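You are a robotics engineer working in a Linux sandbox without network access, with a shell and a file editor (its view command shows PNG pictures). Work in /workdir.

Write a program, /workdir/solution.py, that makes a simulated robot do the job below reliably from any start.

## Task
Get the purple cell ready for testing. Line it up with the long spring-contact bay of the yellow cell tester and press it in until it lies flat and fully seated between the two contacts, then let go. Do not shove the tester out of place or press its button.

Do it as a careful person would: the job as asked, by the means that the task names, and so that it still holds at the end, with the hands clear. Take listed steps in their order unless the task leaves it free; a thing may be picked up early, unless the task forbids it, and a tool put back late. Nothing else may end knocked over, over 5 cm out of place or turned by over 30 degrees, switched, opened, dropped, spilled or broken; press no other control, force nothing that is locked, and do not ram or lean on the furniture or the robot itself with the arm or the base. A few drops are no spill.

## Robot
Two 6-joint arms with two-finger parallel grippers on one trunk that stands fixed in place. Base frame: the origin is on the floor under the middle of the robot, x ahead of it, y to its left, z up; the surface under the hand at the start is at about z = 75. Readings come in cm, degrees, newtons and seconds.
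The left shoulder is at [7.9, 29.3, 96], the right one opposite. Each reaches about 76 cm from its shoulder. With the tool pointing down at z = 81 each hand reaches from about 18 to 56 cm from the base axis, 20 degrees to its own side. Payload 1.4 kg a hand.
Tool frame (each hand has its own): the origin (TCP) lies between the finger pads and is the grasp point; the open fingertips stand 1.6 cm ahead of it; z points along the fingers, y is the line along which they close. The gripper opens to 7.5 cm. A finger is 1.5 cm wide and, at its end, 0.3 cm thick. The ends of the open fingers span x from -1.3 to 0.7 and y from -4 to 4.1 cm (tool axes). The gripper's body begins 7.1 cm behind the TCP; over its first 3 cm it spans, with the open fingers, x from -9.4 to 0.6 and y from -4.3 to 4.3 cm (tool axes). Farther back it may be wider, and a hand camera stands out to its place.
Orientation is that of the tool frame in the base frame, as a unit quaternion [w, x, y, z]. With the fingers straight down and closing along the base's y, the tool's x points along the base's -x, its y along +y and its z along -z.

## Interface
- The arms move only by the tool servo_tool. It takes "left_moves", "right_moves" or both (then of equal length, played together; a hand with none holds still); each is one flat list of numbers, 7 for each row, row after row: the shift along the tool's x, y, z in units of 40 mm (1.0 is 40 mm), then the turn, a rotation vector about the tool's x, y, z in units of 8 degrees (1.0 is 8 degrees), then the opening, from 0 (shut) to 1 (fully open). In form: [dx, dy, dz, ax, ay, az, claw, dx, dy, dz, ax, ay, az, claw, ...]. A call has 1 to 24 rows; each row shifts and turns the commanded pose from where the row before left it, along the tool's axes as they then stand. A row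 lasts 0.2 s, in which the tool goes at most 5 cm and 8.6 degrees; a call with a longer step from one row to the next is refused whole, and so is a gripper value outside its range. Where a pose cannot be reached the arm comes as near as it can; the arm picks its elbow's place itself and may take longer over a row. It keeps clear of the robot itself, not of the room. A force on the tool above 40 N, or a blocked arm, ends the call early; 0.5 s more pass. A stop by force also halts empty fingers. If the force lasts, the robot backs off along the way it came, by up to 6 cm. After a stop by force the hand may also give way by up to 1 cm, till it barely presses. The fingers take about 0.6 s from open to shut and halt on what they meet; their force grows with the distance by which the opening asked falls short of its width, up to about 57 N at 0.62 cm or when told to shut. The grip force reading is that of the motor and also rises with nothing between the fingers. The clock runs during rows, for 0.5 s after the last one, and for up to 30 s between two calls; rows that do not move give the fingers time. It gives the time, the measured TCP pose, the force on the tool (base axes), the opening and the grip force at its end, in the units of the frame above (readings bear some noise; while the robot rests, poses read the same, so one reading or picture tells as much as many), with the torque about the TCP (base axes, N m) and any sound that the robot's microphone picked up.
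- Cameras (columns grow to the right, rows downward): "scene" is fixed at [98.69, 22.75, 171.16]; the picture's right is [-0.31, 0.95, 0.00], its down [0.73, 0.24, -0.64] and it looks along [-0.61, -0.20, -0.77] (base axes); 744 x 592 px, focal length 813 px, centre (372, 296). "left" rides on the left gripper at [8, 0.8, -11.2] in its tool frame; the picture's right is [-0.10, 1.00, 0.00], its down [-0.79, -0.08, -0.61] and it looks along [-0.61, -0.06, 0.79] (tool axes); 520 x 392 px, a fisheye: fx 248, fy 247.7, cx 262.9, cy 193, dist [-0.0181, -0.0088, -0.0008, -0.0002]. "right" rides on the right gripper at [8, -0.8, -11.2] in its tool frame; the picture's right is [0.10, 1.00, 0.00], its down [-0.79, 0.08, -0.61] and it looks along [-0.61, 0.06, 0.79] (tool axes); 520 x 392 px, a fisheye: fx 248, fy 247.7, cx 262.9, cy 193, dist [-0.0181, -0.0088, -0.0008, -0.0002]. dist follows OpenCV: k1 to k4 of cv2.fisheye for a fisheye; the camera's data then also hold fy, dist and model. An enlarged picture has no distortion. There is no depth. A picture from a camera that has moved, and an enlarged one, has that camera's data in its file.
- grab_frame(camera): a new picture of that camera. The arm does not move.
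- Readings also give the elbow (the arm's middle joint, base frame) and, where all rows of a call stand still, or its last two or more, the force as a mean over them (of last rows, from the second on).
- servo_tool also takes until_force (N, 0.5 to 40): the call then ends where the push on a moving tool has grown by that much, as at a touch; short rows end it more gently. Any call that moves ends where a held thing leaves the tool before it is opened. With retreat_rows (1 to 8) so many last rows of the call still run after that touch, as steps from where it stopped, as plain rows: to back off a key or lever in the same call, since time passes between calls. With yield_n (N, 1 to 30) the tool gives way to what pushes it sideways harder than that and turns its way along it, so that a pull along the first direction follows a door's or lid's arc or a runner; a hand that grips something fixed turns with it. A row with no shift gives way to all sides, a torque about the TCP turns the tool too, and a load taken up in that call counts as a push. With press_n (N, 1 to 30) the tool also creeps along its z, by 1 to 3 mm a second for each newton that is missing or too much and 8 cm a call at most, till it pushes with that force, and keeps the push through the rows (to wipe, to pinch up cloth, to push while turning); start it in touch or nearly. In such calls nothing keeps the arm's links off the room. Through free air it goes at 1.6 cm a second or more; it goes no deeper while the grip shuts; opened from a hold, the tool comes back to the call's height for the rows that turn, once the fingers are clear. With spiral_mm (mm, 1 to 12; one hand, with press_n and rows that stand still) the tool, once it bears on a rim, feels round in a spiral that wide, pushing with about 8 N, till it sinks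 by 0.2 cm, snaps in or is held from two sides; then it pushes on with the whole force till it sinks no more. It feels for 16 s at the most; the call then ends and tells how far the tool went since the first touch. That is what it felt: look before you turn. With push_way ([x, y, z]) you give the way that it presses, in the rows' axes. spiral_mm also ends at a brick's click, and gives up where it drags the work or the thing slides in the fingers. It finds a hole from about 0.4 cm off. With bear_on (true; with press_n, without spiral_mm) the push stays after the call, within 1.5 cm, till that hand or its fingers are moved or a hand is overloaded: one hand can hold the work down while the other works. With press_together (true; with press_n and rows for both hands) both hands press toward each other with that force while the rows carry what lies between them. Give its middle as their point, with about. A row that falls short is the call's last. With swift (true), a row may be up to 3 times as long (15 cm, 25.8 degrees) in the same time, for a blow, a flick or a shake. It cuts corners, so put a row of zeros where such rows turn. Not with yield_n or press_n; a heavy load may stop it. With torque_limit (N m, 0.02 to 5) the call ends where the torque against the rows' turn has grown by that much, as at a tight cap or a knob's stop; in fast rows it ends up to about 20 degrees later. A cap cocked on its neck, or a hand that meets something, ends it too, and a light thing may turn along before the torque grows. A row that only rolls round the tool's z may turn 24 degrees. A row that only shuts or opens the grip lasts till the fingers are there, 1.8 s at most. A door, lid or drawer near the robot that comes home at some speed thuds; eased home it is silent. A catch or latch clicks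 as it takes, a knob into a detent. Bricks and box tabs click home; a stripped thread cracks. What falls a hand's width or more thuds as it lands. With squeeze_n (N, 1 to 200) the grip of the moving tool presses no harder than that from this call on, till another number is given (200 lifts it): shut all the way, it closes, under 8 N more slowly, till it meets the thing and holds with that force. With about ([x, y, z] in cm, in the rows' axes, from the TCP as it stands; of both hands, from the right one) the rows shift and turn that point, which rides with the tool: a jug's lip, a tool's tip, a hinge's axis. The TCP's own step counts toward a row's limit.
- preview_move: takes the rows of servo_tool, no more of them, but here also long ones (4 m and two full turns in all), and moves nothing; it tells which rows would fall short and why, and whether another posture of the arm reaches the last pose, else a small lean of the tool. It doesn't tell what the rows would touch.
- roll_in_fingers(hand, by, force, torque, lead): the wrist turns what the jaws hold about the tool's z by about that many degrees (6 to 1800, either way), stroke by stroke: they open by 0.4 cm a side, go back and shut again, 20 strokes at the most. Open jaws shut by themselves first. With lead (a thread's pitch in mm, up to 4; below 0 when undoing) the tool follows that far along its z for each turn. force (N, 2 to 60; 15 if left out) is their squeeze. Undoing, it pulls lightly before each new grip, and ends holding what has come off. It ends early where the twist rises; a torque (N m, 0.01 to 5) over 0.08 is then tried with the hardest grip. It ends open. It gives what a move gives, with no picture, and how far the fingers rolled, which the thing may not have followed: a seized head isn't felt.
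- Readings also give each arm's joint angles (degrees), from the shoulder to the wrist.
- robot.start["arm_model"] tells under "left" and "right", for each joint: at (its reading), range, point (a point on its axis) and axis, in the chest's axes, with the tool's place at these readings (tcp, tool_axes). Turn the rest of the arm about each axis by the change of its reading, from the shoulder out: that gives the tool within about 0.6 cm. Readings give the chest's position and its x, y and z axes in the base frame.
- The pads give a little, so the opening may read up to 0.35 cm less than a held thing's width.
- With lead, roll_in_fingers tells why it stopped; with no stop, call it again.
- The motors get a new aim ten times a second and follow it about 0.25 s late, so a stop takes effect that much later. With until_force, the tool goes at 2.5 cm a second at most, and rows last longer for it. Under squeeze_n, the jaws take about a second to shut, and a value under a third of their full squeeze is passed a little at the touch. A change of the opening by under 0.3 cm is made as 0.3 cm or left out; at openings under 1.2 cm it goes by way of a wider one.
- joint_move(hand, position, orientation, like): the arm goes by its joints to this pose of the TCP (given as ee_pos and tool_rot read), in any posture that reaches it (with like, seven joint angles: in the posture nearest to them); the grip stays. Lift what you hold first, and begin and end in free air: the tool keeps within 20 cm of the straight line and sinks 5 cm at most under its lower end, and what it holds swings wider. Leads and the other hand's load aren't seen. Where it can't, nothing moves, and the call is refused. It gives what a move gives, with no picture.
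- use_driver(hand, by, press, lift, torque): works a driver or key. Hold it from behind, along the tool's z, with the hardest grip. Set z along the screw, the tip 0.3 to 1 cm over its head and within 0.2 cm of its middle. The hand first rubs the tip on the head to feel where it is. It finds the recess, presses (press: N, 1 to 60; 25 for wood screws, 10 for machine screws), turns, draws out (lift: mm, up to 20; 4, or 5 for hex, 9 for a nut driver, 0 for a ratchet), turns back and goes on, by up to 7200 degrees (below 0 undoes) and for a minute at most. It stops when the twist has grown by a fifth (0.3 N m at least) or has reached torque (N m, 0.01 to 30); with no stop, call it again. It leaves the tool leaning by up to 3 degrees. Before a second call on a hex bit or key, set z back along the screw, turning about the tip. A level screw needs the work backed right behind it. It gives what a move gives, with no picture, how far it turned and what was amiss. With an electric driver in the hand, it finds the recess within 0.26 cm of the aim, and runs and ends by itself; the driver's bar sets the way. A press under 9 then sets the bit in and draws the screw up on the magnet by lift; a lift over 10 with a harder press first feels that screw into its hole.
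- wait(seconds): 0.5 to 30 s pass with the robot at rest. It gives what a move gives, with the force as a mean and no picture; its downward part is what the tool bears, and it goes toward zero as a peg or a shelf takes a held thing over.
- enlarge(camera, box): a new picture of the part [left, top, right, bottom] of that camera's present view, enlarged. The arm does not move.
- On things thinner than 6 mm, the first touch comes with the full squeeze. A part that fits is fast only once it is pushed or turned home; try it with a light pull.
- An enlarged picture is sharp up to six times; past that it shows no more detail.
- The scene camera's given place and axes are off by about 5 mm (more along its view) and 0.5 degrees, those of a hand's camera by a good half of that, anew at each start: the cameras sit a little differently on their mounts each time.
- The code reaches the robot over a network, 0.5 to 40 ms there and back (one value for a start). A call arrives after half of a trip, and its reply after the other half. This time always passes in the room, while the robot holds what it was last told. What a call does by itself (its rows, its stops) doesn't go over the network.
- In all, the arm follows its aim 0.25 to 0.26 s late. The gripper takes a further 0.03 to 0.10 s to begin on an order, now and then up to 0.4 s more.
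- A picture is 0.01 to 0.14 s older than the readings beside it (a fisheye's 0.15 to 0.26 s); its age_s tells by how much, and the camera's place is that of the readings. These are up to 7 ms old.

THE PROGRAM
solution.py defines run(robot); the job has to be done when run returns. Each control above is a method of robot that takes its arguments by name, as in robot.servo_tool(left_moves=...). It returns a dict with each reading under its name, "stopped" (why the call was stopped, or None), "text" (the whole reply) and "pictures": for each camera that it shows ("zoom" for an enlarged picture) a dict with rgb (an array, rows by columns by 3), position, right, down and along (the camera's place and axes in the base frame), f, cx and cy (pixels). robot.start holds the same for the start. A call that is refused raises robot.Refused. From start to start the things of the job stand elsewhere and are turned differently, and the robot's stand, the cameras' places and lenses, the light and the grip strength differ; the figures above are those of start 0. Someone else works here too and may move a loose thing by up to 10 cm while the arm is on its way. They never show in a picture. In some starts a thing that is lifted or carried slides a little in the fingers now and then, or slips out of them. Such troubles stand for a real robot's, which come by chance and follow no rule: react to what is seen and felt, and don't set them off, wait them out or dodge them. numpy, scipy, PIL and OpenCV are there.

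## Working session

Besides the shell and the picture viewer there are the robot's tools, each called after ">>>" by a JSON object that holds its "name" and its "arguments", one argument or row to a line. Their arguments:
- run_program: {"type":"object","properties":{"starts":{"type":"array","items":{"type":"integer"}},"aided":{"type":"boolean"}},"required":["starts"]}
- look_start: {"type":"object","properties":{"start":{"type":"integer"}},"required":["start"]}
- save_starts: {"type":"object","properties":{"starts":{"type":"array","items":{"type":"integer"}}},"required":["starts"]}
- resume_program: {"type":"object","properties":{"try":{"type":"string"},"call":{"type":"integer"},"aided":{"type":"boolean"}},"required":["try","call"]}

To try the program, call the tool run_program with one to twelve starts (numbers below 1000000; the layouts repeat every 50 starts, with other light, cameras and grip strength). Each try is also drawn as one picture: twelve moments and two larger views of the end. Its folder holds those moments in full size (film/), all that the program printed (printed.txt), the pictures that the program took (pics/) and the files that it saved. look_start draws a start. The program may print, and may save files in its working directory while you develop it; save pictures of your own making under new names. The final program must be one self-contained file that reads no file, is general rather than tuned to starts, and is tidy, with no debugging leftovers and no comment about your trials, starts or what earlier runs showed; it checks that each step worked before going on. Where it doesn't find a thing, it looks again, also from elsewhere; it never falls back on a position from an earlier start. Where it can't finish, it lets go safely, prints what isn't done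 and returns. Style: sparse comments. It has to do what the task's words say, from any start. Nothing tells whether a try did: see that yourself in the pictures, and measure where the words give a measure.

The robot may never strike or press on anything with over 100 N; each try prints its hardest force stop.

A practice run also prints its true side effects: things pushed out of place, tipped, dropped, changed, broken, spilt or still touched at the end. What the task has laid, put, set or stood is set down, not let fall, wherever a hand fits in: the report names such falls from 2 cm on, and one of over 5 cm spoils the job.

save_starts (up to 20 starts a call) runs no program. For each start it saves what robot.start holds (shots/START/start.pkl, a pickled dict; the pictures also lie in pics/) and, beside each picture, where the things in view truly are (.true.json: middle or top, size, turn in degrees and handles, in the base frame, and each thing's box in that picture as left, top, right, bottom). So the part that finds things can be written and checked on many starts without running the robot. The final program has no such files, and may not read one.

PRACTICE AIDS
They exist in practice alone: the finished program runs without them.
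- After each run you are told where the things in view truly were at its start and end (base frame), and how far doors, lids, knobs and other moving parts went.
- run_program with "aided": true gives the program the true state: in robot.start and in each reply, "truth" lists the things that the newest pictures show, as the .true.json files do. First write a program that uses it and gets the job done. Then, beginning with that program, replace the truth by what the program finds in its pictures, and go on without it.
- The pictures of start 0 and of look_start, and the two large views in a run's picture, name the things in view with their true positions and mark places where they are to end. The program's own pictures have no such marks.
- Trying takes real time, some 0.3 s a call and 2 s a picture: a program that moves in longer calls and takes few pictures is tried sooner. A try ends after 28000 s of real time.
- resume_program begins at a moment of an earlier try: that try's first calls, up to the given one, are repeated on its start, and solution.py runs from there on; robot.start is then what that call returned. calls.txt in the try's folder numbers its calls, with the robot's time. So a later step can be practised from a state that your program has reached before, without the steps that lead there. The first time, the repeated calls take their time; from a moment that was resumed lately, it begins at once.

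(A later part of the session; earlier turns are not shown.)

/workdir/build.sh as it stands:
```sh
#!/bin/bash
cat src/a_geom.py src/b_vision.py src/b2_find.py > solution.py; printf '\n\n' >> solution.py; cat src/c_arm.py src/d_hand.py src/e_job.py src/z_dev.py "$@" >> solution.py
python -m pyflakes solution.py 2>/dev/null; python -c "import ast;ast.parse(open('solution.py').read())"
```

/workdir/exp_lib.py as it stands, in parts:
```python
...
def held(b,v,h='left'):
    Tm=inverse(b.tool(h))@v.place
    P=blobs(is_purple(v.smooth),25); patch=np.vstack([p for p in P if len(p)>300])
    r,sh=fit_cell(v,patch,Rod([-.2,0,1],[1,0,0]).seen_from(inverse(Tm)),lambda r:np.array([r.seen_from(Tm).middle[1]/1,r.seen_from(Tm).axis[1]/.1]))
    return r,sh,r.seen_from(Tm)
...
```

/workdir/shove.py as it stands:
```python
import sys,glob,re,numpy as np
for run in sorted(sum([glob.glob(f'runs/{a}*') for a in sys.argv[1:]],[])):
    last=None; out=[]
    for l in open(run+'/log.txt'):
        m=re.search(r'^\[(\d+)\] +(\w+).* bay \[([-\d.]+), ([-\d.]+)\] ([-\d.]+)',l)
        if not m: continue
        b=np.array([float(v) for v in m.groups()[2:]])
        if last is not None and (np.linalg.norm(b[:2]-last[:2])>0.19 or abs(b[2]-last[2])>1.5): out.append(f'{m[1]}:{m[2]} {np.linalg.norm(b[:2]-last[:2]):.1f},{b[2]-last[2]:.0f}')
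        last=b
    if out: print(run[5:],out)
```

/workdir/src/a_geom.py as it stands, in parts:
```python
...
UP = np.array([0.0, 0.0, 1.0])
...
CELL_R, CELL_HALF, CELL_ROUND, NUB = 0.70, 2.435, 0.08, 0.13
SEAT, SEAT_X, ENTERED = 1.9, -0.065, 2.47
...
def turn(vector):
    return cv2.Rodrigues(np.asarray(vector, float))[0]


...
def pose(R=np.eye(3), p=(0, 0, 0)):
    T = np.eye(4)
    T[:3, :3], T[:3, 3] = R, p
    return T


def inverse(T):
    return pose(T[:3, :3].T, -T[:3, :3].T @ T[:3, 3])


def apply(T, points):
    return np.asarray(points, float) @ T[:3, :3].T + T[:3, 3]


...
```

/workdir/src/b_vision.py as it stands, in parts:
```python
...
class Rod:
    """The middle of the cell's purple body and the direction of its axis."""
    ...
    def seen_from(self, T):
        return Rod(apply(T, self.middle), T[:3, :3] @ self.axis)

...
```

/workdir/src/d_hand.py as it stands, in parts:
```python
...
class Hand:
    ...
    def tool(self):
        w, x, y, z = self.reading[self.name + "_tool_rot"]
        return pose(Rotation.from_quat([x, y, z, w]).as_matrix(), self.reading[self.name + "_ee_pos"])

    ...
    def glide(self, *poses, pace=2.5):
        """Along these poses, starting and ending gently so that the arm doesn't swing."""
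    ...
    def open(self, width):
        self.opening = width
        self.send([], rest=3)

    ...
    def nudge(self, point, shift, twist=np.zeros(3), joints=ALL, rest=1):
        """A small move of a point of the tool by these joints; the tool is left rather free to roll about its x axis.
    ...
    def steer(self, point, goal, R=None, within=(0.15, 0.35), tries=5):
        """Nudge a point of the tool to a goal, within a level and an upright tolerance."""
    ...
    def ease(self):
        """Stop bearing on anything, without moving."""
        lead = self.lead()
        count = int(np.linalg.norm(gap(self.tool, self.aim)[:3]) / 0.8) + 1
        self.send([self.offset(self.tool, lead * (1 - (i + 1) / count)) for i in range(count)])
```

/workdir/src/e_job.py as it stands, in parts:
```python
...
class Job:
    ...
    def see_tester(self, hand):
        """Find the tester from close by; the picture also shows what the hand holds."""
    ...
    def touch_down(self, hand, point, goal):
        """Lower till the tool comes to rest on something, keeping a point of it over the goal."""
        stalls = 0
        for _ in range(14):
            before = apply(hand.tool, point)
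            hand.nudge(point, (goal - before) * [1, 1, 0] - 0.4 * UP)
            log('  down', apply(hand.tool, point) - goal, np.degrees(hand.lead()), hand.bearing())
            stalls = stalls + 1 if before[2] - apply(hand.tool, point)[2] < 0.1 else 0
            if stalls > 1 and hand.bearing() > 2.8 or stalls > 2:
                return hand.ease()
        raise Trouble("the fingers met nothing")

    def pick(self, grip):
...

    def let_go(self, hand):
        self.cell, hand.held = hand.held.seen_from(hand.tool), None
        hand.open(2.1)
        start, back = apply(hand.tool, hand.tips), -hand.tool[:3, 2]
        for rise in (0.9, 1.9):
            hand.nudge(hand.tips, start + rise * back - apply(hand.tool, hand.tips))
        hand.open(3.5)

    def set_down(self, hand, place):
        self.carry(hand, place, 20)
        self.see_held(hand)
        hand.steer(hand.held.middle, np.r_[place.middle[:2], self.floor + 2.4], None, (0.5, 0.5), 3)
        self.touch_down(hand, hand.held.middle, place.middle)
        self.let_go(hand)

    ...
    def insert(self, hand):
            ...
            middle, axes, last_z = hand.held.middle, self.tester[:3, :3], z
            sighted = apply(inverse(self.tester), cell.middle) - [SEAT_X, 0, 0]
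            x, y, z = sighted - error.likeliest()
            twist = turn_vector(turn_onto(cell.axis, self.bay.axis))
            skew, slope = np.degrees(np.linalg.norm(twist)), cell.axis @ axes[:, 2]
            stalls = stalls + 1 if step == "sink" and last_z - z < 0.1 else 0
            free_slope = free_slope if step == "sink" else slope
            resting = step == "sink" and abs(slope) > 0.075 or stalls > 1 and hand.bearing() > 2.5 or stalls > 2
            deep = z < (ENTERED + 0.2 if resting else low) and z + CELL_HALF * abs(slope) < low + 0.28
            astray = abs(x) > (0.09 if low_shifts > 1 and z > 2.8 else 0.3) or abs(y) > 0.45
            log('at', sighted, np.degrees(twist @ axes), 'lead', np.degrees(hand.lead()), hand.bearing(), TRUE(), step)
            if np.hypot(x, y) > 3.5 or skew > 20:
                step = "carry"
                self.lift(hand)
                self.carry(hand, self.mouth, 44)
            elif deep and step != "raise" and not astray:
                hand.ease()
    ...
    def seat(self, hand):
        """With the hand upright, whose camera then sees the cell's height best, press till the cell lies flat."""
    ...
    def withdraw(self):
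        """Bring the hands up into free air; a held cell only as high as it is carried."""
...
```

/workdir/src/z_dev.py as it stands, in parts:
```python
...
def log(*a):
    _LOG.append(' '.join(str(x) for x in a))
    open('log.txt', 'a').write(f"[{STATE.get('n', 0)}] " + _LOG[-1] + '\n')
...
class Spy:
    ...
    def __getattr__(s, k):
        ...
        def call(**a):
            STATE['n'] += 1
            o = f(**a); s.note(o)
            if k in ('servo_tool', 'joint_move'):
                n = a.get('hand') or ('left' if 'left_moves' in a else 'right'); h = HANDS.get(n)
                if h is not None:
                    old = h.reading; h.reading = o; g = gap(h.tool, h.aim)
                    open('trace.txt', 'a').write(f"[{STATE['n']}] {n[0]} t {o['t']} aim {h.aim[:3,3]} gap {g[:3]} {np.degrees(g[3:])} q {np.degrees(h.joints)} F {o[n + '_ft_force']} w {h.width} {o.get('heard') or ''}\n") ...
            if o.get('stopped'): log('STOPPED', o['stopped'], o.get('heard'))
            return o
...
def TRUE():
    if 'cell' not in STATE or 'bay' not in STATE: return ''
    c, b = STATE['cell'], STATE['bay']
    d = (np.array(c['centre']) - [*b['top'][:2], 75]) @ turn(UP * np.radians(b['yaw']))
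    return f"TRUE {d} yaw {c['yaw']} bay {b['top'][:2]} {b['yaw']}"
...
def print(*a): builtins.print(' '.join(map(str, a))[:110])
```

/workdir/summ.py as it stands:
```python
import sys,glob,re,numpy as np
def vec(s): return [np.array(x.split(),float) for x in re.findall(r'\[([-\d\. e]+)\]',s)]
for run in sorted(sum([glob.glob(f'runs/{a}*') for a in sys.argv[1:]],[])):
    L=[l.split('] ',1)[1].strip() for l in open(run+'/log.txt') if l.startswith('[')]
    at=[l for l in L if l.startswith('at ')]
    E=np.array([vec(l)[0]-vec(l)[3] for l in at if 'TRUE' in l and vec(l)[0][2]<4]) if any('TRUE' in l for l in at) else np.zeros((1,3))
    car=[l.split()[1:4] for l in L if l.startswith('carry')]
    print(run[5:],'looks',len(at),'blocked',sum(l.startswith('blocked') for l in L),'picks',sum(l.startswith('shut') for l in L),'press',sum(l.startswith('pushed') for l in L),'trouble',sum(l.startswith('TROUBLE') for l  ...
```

>>> {"name": "resume_program", "arguments": {
  "try": "030_start35",
  "call": 67,
  "aided": true
}}

```text
start 35: the program ran to its end; ended at 77 s after 18 calls; force stops 0; side effects: none; picture: runs/031_start35/film.png
truly, at the start (base frame, cm): lithium cell middle [41.4, -5.2, 75.7], turned 53.0 degrees; tester bay top [55.9, 7.7, 76.2], turned 45.0 degrees; right pad reverse key middle [45.5, -22.2, 77.5], slid to -0.0 (shut 0.0, open 0.2); lithium cell middle [46.5, -18.6, 75.9], turned -129.0 degrees; left pad reverse key middle [49.7, -17.0, 77.5], slid to -0.0 (shut 0.0, open 0.2); remote control lid middle [48.1, -19.8, 77.0], turned to -0.0 degrees (shut 0.0, open 125.0); right pad inner key middle [47.3, -22.1, 77.5], slid to -0.0 (shut 0.0, open 0.2); right pad outer key middle [45.7, -24.0, 77.5], slid to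 -0.0 (shut 0.0, open 0.2); left pad inner key middle [49.7, -18.9, 77.5], slid to -0.0 (shut 0.0, open 0.2); left pad outer key middle [51.6, -16.8, 77.5], slid to -0.0 (shut 0.0, open 0.2); remote control middle [48.2, -20.0, 76.0], turned -129.0 degrees; right pad forward key middle [47.6, -24.0, 77.5], slid to -0.0 (shut 0.0, open 0.2); left pad forward key middle [51.7, -18.8, 77.5], slid to -0.0 (shut 0.0, open 0.2); near gear motor flag middle [43.9, -29.2, 75.5], turned to 0.0 degrees (shut 0.0, open 360.0); near small motor flag middle [46.6, -27.8, 75.8], turned to -0.0 degrees (shut 0.0, open 360.0); near small motor middle [47.0, -28.1, 75.8], turned 53.0 degrees
truly, at the end (base frame, cm): lithium cell middle [56.1, 7.8, 77.4], turned 46.0 degrees; tester bay top [56.0, 7.8, 76.2], turned 47.0 degrees; test button middle [55.6, 11.0, 76.5], slid to -0.0 (shut 0.0, open 0.2); cell tester middle [54.1, 9.6, 76.2], turned 47.0 degrees; craft stick offcut middle [69.1, 9.0, 75.1], turned -35.0 degrees; craft stick middle [65.4, -3.9, 75.1], turned -132.0 degrees; craft stick middle [67.8, -2.5, 75.1], turned -125.0 degrees; craft stick middle [71.1, 1.8, 75.1], turned -127.0 degrees; craft stick middle [70.2, -1.1, 75.1], turned -132.0 degrees; lithium cell middle [29.0, -38.2, 76.1], turned -134.0 degrees; cell tray middle [30.8, -40.0, 75.7], turned -135.0 degrees; spare motor middle [19.4, -42.1, 75.8], turned -75.0 degrees; cardboard plate middle [80.6, 9.9, 75.1], turned -131.0 degrees; craft stick offcut middle [78.5, -1.4, 75.1], turned -95.0 degrees; solder coil middle [21.2, -48.1, 75.4], turned -135.0 degrees; left pad outer key middle [51.6, -16.8, 77.5], slid to -0.0 (shut 0.0, open 0.2)
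truly, parts that move: right pad reverse key slides from 0 (shut) to 2 (open) mm: -0 at the start, -0 to -0 on the way, -0 at the end; left pad reverse key slides from 0 (shut) to 2 (open) mm: -0 at the start, -0 to -0 on the way, -0 at the end; remote control lid turns from 0 (shut) to 125 (open) degrees: -0 at the start, -0 to -0 on the way, -0 at the end; right pad inner key slides from 0 (shut) to 2 (open) mm: -0 at the start, -0 to -0 on the way, -0 at the end; right pad outer key slides from 0 (shut) to 2 (open) mm: -0 at the start, -0 to -0 on the way, -0 at the end; left pad inner key slides from 0 (shut) to 2 (open) mm: -0 at the start, -0 to -0 on the way, -0 at the end; left pad outer key slides from 0 (shut) to 2 (open) mm: -0 at the start, -0 to -0 on the way, -0 at the end; right pad forward key slides from 0 (shut) to 2 (open) mm: -0 at the start, -0 to -0 on the way, -0 at the end
```

```bash
cd /workdir; grep -v "tester n" runs/031_start35/log.txt | sed 's/  */ /g' | cut -c1-200; sed 's/  */ /g' runs/031_start35/trace.txt | cut -c1-200
```

```text
[2] start tester [56.45 7.77 75.69] up [-0.02 0.03 1. ] tips [-0.06 -0.17 1.62] roll 10.9 1.29 0.5 
[4] open tester [56.41 7.92 75.65] up [-0.02 0.03 1. ] tips [-0.06 -0.53 1.77] roll 11.7 2.08 0.51 
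[6] rise tester [55.9 8.21 76.21] up [-0.02 0.03 1. ] tips [-0.04 -0.53 1.75] roll 11.0 2.08 -2.3 
[9] down tester [56.29 8. 75.63] up [-0.02 0.03 1. ] tips [-0.03 -0.56 1.73] roll 11.8 2.08 -0.4 
[9] R [-0.12 0.44 -0.89] [-0.12 0.24 -0.96]
[11] leaned tester [56.35 8. 75.74] up [-0.02 0.03 1. ] tips [ 0.05 -0.74 1.72] roll 22.9 2.08 0.89 
[13] rise tester [56.39 8.01 75.82] up [-0.02 0.03 1. ] tips [ 0.04 -0.47 2.37] roll 23.2 2.08 -1.3 
[15] rise tester [56.32 8.02 75.78] up [-0.02 0.03 1. ] tips [ 0.33 -0.15 3.82] roll 23.3 2.08 -0.9 
[3] l t 67.9 aim [56.6 8.2 78.6] gap [-0.21 0.09 -0.12] [ 0.37 0.65 -0. ] q [ 24.3 60.2 58.8 50.2 79.2 -110. ] F [5.2, -2.5, 0.7] w 2.08 
[5] l t 69.2 aim [56.81 8.29 80.56] gap [ 0.47 -0.11 1.3 ] [-0.44 -1.27 0.03] q [ 24.2 59.4 58.9 52. 79.2 -110. ] F [1.6, -1.3, -2.3] w 2.08 
[7] l t 70.5 aim [56.73 8.15 78.4 ] gap [ 0.26 -0.13 -0.27] [-0.62 -0.04 -0.08] q [ 24.2 59.7 59.6 50.4 79.1 -110. ] F [-7.3, 2.8, 0.1] w 2.08 
[8] l t 71.4 aim [57.07 7.99 78.4 ] gap [ 0.34 -0.21 -0.26] [-0.54 -0.26 -0.01] q [ 24. 59.8 59.5 49.8 78.6 -110. ] F [-6.7, 3.0, -0.4] w 2.08 
[10] l t 73.8 aim [56.87 8.22 78.54] gap [ 0.08 -0.09 -0.14] [-0.82 -0.12 0.17] q [ 22.8 50.9 80.5 26.9 74.9 -108.8] F [4.5, -1.9, 0.8] w 2.08 
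[12] l t 75.3 aim [56.92 8.45 80.28] gap [ 0.32 -0.07 0.89] [-0.72 -0.57 0.01] q [ 22.6 49.4 81.5 27.1 74.8 -108.9] F [2.9, -2.2, -1.3] w 2.08 
[14] l t 76.8 aim [56.7 8.94 81.4 ] gap [ 0.22 -0.06 0.61] [-0.56 -0.43 -0.29] q [ 22.2 47.5 81.5 29.3 74.8 -109. ] F [-0.4, 0.4, -0.9] w 2.08 
```

```bash
cd /workdir; cp -r src src_old_030; python - <<'E'
p='src/e_job.py'; s=open(p).read()
old=s[s.index("    def let_go(self, hand):"):s.index("    def set_down(self, hand, place):")]
new='''    def let_go(self, hand, in_bay=False):
        self.cell, hand.held = hand.held.seen_from(hand.tool), None
        hand.open(2.1)
        start = apply(hand.tool, hand.tips)
        if in_bay:
            self.draw_out(hand)
        for rise in (1.9,) if in_bay else (0.9, 1.9):
            hand.nudge(hand.tips, start - rise * hand.tool[:3, 2] - apply(hand.tool, hand.tips))
        hand.open(3.5)

    def draw_out(self, hand):
        """A fingertip caught between the cell and a rail would lift the tester; leaning further frees it."""
        def height():
            self.see_tester(hand)
            return apply(inverse(self.tester) @ hand.tool, hand.tips)[2]

        for _ in range(3):
            start, before = apply(hand.tool, hand.tips), height()
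            hand.steer(hand.tips, start - 0.9 * hand.tool[:3, 2], None, (0.7, 0.4), 3)
            gain = height() - before
            log('drawn', round(before, 2), round(gain, 2), apply(hand.tool, hand.tips) - start, TRUE())
            if gain > 0.2:
                return
            hand.steer(hand.tips, start, None, (0.15, 0.15), 3)
            lower = -np.sign(hand.tool[2, 1])
            tip, R = hand.tips + [0, 1.2 * lower, -0.2], hand.tool[:3, :3] @ turn([np.radians(11) * lower, 0, 0])
            hand.glide(pose(R, apply(hand.aim, tip) - R @ tip), pace=1.0)

'''
s=s.replace(old,new)
s=s.replace("""                hand.ease()
                return self.let_go(hand)
""","""                hand.ease()
                return self.let_go(hand, in_bay=True)
""")
s=s.replace("deep = z < (ENTERED + 0.2 if resting else low) and z + CELL_HALF * abs(slope) < low + 0.28",
"deep = z < max(low, ENTERED + 0.2 * bool(resting or stalls)) and z + CELL_HALF * abs(slope) < low + 0.28")
open(p,'w').write(s)
p='src/z_dev.py'; s=open(p).read()
s=s.replace("""{o.get('heard') or ''}\\n")""","""{o.get('heard') or ''} {TRUE()}\\n")""")
s=s.replace("""bay {b['top'][:2]} {b['yaw']}\"""","""bay {b['top'][:2]} {b['yaw']} top {b['top'][2]}\"""")
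open(p,'w').write(s)
E
grep -n "top" src/z_dev.py | tail -3; grep -n "TRUE" shove.py summ.py
cat > /tmp/exp2.py <<'E'
def _run(robot):
    job = Job(robot); hand = job.hands[0]
    hand.opening = 0
    hand.held = Rod([-0.37, 0.01, 0.7], [0.99, 0, -0.105]); hand.gauged = hand.held.middle
    hand.tips = np.array([-0.3, 0, 1.36])
    job.cell = cell = hand.held.seen_from(hand.tool); job.sureness = 6
    R = turn(UP * np.radians(45))
    job.tester = pose(R, cell.middle - R @ [0, 0, 2.4])
    job.see_tester(hand)
    job.let_go(hand, True)
    job.seat(hand)
    job.withdraw()
E
./build.sh /tmp/exp2.py
```

```text
43:            if o.get('stopped'): log('STOPPED', o['stopped'], o.get('heard'))
49:    d = (np.array(c['centre']) - [*b['top'][:2], 75]) @ turn(UP * np.radians(b['yaw']))
50:    return f"TRUE {d} yaw {c['yaw']} bay {b['top'][:2]} {b['yaw']} top {b['top'][2]}"
summ.py:6:    E=np.array([vec(l)[0]-vec(l)[3] for l in at if 'TRUE' in l and vec(l)[0][2]<4]) if any('TRUE' in l for l in at) else np.zeros((1,3))
```

>>> {"name": "resume_program", "arguments": {
  "try": "030_start35",
  "call": 67,
  "aided": true
}}

```text
start 35: the program ran to its end; ended at 103 s after 32 calls; force stops 0; side effects: none; picture: runs/032_start35/film.png
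truly, at the start (base frame, cm): lithium cell middle [41.4, -5.2, 75.7], turned 53.0 degrees; tester bay top [55.9, 7.7, 76.2], turned 45.0 degrees; right pad reverse key middle [45.5, -22.2, 77.5], slid to -0.0 (shut 0.0, open 0.2); lithium cell middle [46.5, -18.6, 75.9], turned -129.0 degrees; left pad reverse key middle [49.7, -17.0, 77.5], slid to -0.0 (shut 0.0, open 0.2); remote control lid middle [48.1, -19.8, 77.0], turned to -0.0 degrees (shut 0.0, open 125.0); right pad inner key middle [47.3, -22.1, 77.5], slid to -0.0 (shut 0.0, open 0.2); right pad outer key middle [45.7, -24.0, 77.5], slid to -0.0 (shut 0.0, open 0.2); left pad inner key middle [49.7, -18.9, 77.5], slid to -0.0 (shut 0.0, open 0.2); left pad outer key middle [51.6, -16.8, 77.5], slid to -0.0 (shut 0.0, open 0.2); remote control middle [48.2, -20.0, 76.0], turned -129.0 degrees; right pad forward key middle [47.6, -24.0, 77.5], slid to -0.0 (shut 0.0, open 0.2); left pad forward key middle [51.7, -18.8, 77.5], slid to -0.0 (shut 0.0, open 0.2); near gear motor flag middle [43.9, -29.2, 75.5], turned to 0.0 degrees (shut 0.0, open 360.0); near small motor flag middle [46.6, -27.8, 75.8], turned to -0.0 degrees (shut 0.0, open 360.0); near small motor middle [47.0, -28.1, 75.8], turned 53.0 degrees
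truly, at the end (base frame, cm): lithium cell middle [56.2, 7.7, 76.9], turned 46.0 degrees; tester bay top [56.2, 7.7, 76.2], turned 46.0 degrees; test button middle [55.8, 10.9, 76.5], slid to -0.0 (shut 0.0, open 0.2); cell tester middle [54.3, 9.5, 76.2], turned 46.0 degrees; craft stick offcut middle [69.1, 9.0, 75.1], turned -35.0 degrees; craft stick middle [65.4, -3.9, 75.1], turned -132.0 degrees; craft stick middle [67.8, -2.5, 75.1], turned -125.0 degrees; craft stick middle [71.1, 1.8, 75.1], turned -127.0 degrees; lithium cell middle [29.0, -38.2, 76.1], turned -134.0 degrees; craft stick middle [70.2, -1.1, 75.1], turned -132.0 degrees; cell tray middle [30.8, -40.0, 75.7], turned -135.0 degrees; spare motor middle [19.4, -42.1, 75.8], turned -75.0 degrees; solder coil middle [21.2, -48.1, 75.4], turned -135.0 degrees; left pad outer key middle [51.6, -16.8, 77.5], slid to -0.0 (shut 0.0, open 0.2); brass tip cleaner middle [29.0, -52.3, 76.1], turned -135.0 degrees; left pad reverse key middle [49.7, -17.0, 77.5], slid to -0.0 (shut 0.0, open 0.2)
truly, parts that move: right pad reverse key slides from 0 (shut) to 2 (open) mm: -0 at the start, -0 to -0 on the way, -0 at the end; left pad reverse key slides from 0 (shut) to 2 (open) mm: -0 at the start, -0 to -0 on the way, -0 at the end; remote control lid turns from 0 (shut) to 125 (open) degrees: -0 at the start, -0 to -0 on the way, -0 at the end; right pad inner key slides from 0 (shut) to 2 (open) mm: -0 at the start, -0 to -0 on the way, -0 at the end; right pad outer key slides from 0 (shut) to 2 (open) mm: -0 at the start, -0 to -0 on the way, -0 at the end; left pad inner key slides from 0 (shut) to 2 (open) mm: -0 at the start, -0 to -0 on the way, -0 at the end; left pad outer key slides from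 0 (shut) to 2 (open) mm: -0 at the start, -0 to -0 on the way, -0 at the end; right pad forward key slides from 0 (shut) to 2 (open) mm: -0 at the start, -0 to -0 on the way, -0 at the end
```

```bash
cd /workdir; grep -v "tester n\|POL" runs/032_start35/log.txt | sed 's/  */ /g' | cut -c1-200; sed 's/  */ /g; s/gap.*F / F /' runs/032_start35/trace.txt | cut -c1-200
```

```text
[5] drawn 1.77 -0.04 [-0.51 0.32 0.37] 
[11] drawn 1.69 0.85 [-0.12 0.24 0.89] 
[15] free [-0.08 -0.05 2.31] [ 1. -0.02 -0. ] 0.89
[15] cell [56.45 7.44 77.98] [ 0.7 0.71 -0.02] 6.8
[15] on tester [-0.08 -0.06 2.3 ] [ 1. -0.02 -0.01] 0.96 
[21] astride [0.09 0.13 0.48] 0.86 
[22] touch [ 0.1 -0.12 0.19] [ 0.15 1.11 -0.15 -0.34 -0.52 0.14] 0.8 
[23] pushed [-0.19 0.34 -1.06] [ 0.13 3.53 3.98 3.91 -2.31 0.88] 11.6 snap 0.92 
[24] STOPPED stopped in row 9 (left hand): the held thing left the tool; the commanded pose is now the measured one None
[28] free [-0.2 0.01 1.94] [0.99 0.01 0.14] 0.87
[28] cell [56.5 7.64 77.62] [ 0.69 0.72 -0.01] 7.0
[28] on tester [-0.03 0.01 1.9 ] [ 1. -0. -0.] 0.97 
[2] l t 68.1 aim [56.6 8.2 78.6]  F [-0.8, 0.0, 0.5] w 2.08 
[4] l t 69.4 aim [56.79 8.3 80.5 ]  F [3.8, -1.9, -2.2] w 2.08 
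[6] l t 70.7 aim [56.71 8.18 78.38]  F [-5.9, 1.8, 0.6] w 2.08 
[7] l t 71.7 aim [57.08 7.98 78.38]  F [5.0, -3.7, 0.9] w 2.08 
[8] l t 73.8 aim [56.89 8.18 78.51]  F [3.6, -1.9, 0.3] w 2.08 
[10] l t 75.3 aim [56.96 8.4 80.31]  F [5.0, -2.4, -0.8] w 2.08 
[12] l t 76.8 aim [56.49 9.05 81.22]  F [1.3, -0.5, -2.0] w 2.08 
[13] l t 78.1 aim [56.49 9.05 81.22]  F [4.9, -2.4, -0.3] w 3.5 
[14] l t 80.4 aim [56.62 8.2 81.52]  F [-5.4, 3.8, -0.7] w 3.5 
[16] l t 82.8 aim [56.15 7.88 79.99]  F [2.6, -0.9, 1.5] w 3.5 
[17] l t 83.7 aim [56.07 8.06 79.99]  F [-1.3, 0.7, -0.1] w 3.5 
[18] l t 84.6 aim [56.22 8. 79.99]  F [-2.1, 2.0, -0.3] w 3.5 
[19] l t 85.6 aim [56.37 7.95 79.99]  F [-0.1, 0.0, 0.6] w 3.5 
[20] l t 88.4 aim [56.37 7.95 79.99]  F [-0.3, -0.2, -0.1] w 0.86 
[21] l t 89.3 aim [56.27 7.77 79.98]  F [-2.5, 0.6, -0.3] w 0.86 
[22] l t 90.4 aim [56.27 7.63 79.05]  F [-1.1, 1.3, 0.8] w 0.86 
[23] l t 93.0 aim [51.38 9.42 72.95]  F [-2.5, 0.8, 12.5] w 0.92 snap 
[24] l t 95.6 aim [56.02 7.91 78.74]  F [-5.6, 3.6, 1.5] w 0.86 
[25] l t 96.8 aim [56.46 7.92 80.95]  F [0.5, -0.5, -2.5] w 0.86 
[26] l t 98.3 aim [56.59 7.77 82.44]  F [1.8, -0.8, -0.3] w 0.86 
[27] l t 99.6 aim [56.59 7.77 82.44]  F [0.6, -0.9, -1.5] w 3.46 
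[29] l t 103.0 aim [54.98 8.48 89.8 ]  F [1.3, -0.6, -2.0] w 3.46 
```

```bash
cd /workdir; sed -i 's/None, (0.7, 0.4), 3)/None, (0.45, 0.4), 3)/' src/e_job.py; ./build.sh; cat > lift.py <<'E'
import sys,glob,re
for p in sys.argv[1:]:
  for d in sorted(glob.glob(f'runs/{p}_start*')):
    tops=[(l.split()[0],float(m[1])) for l in open(d+'/trace.txt') if (m:=re.search(r'top (\S+)',l))]
    dr=[re.search(r'drawn (\S+ \S+)',l)[1] for l in open(d+'/log.txt') if 'drawn' in l]
    print(d[5:],'drawn',dr,'lifted',[t for t in tops if t[1]>76.25])
E
```

```text
(no output)
```

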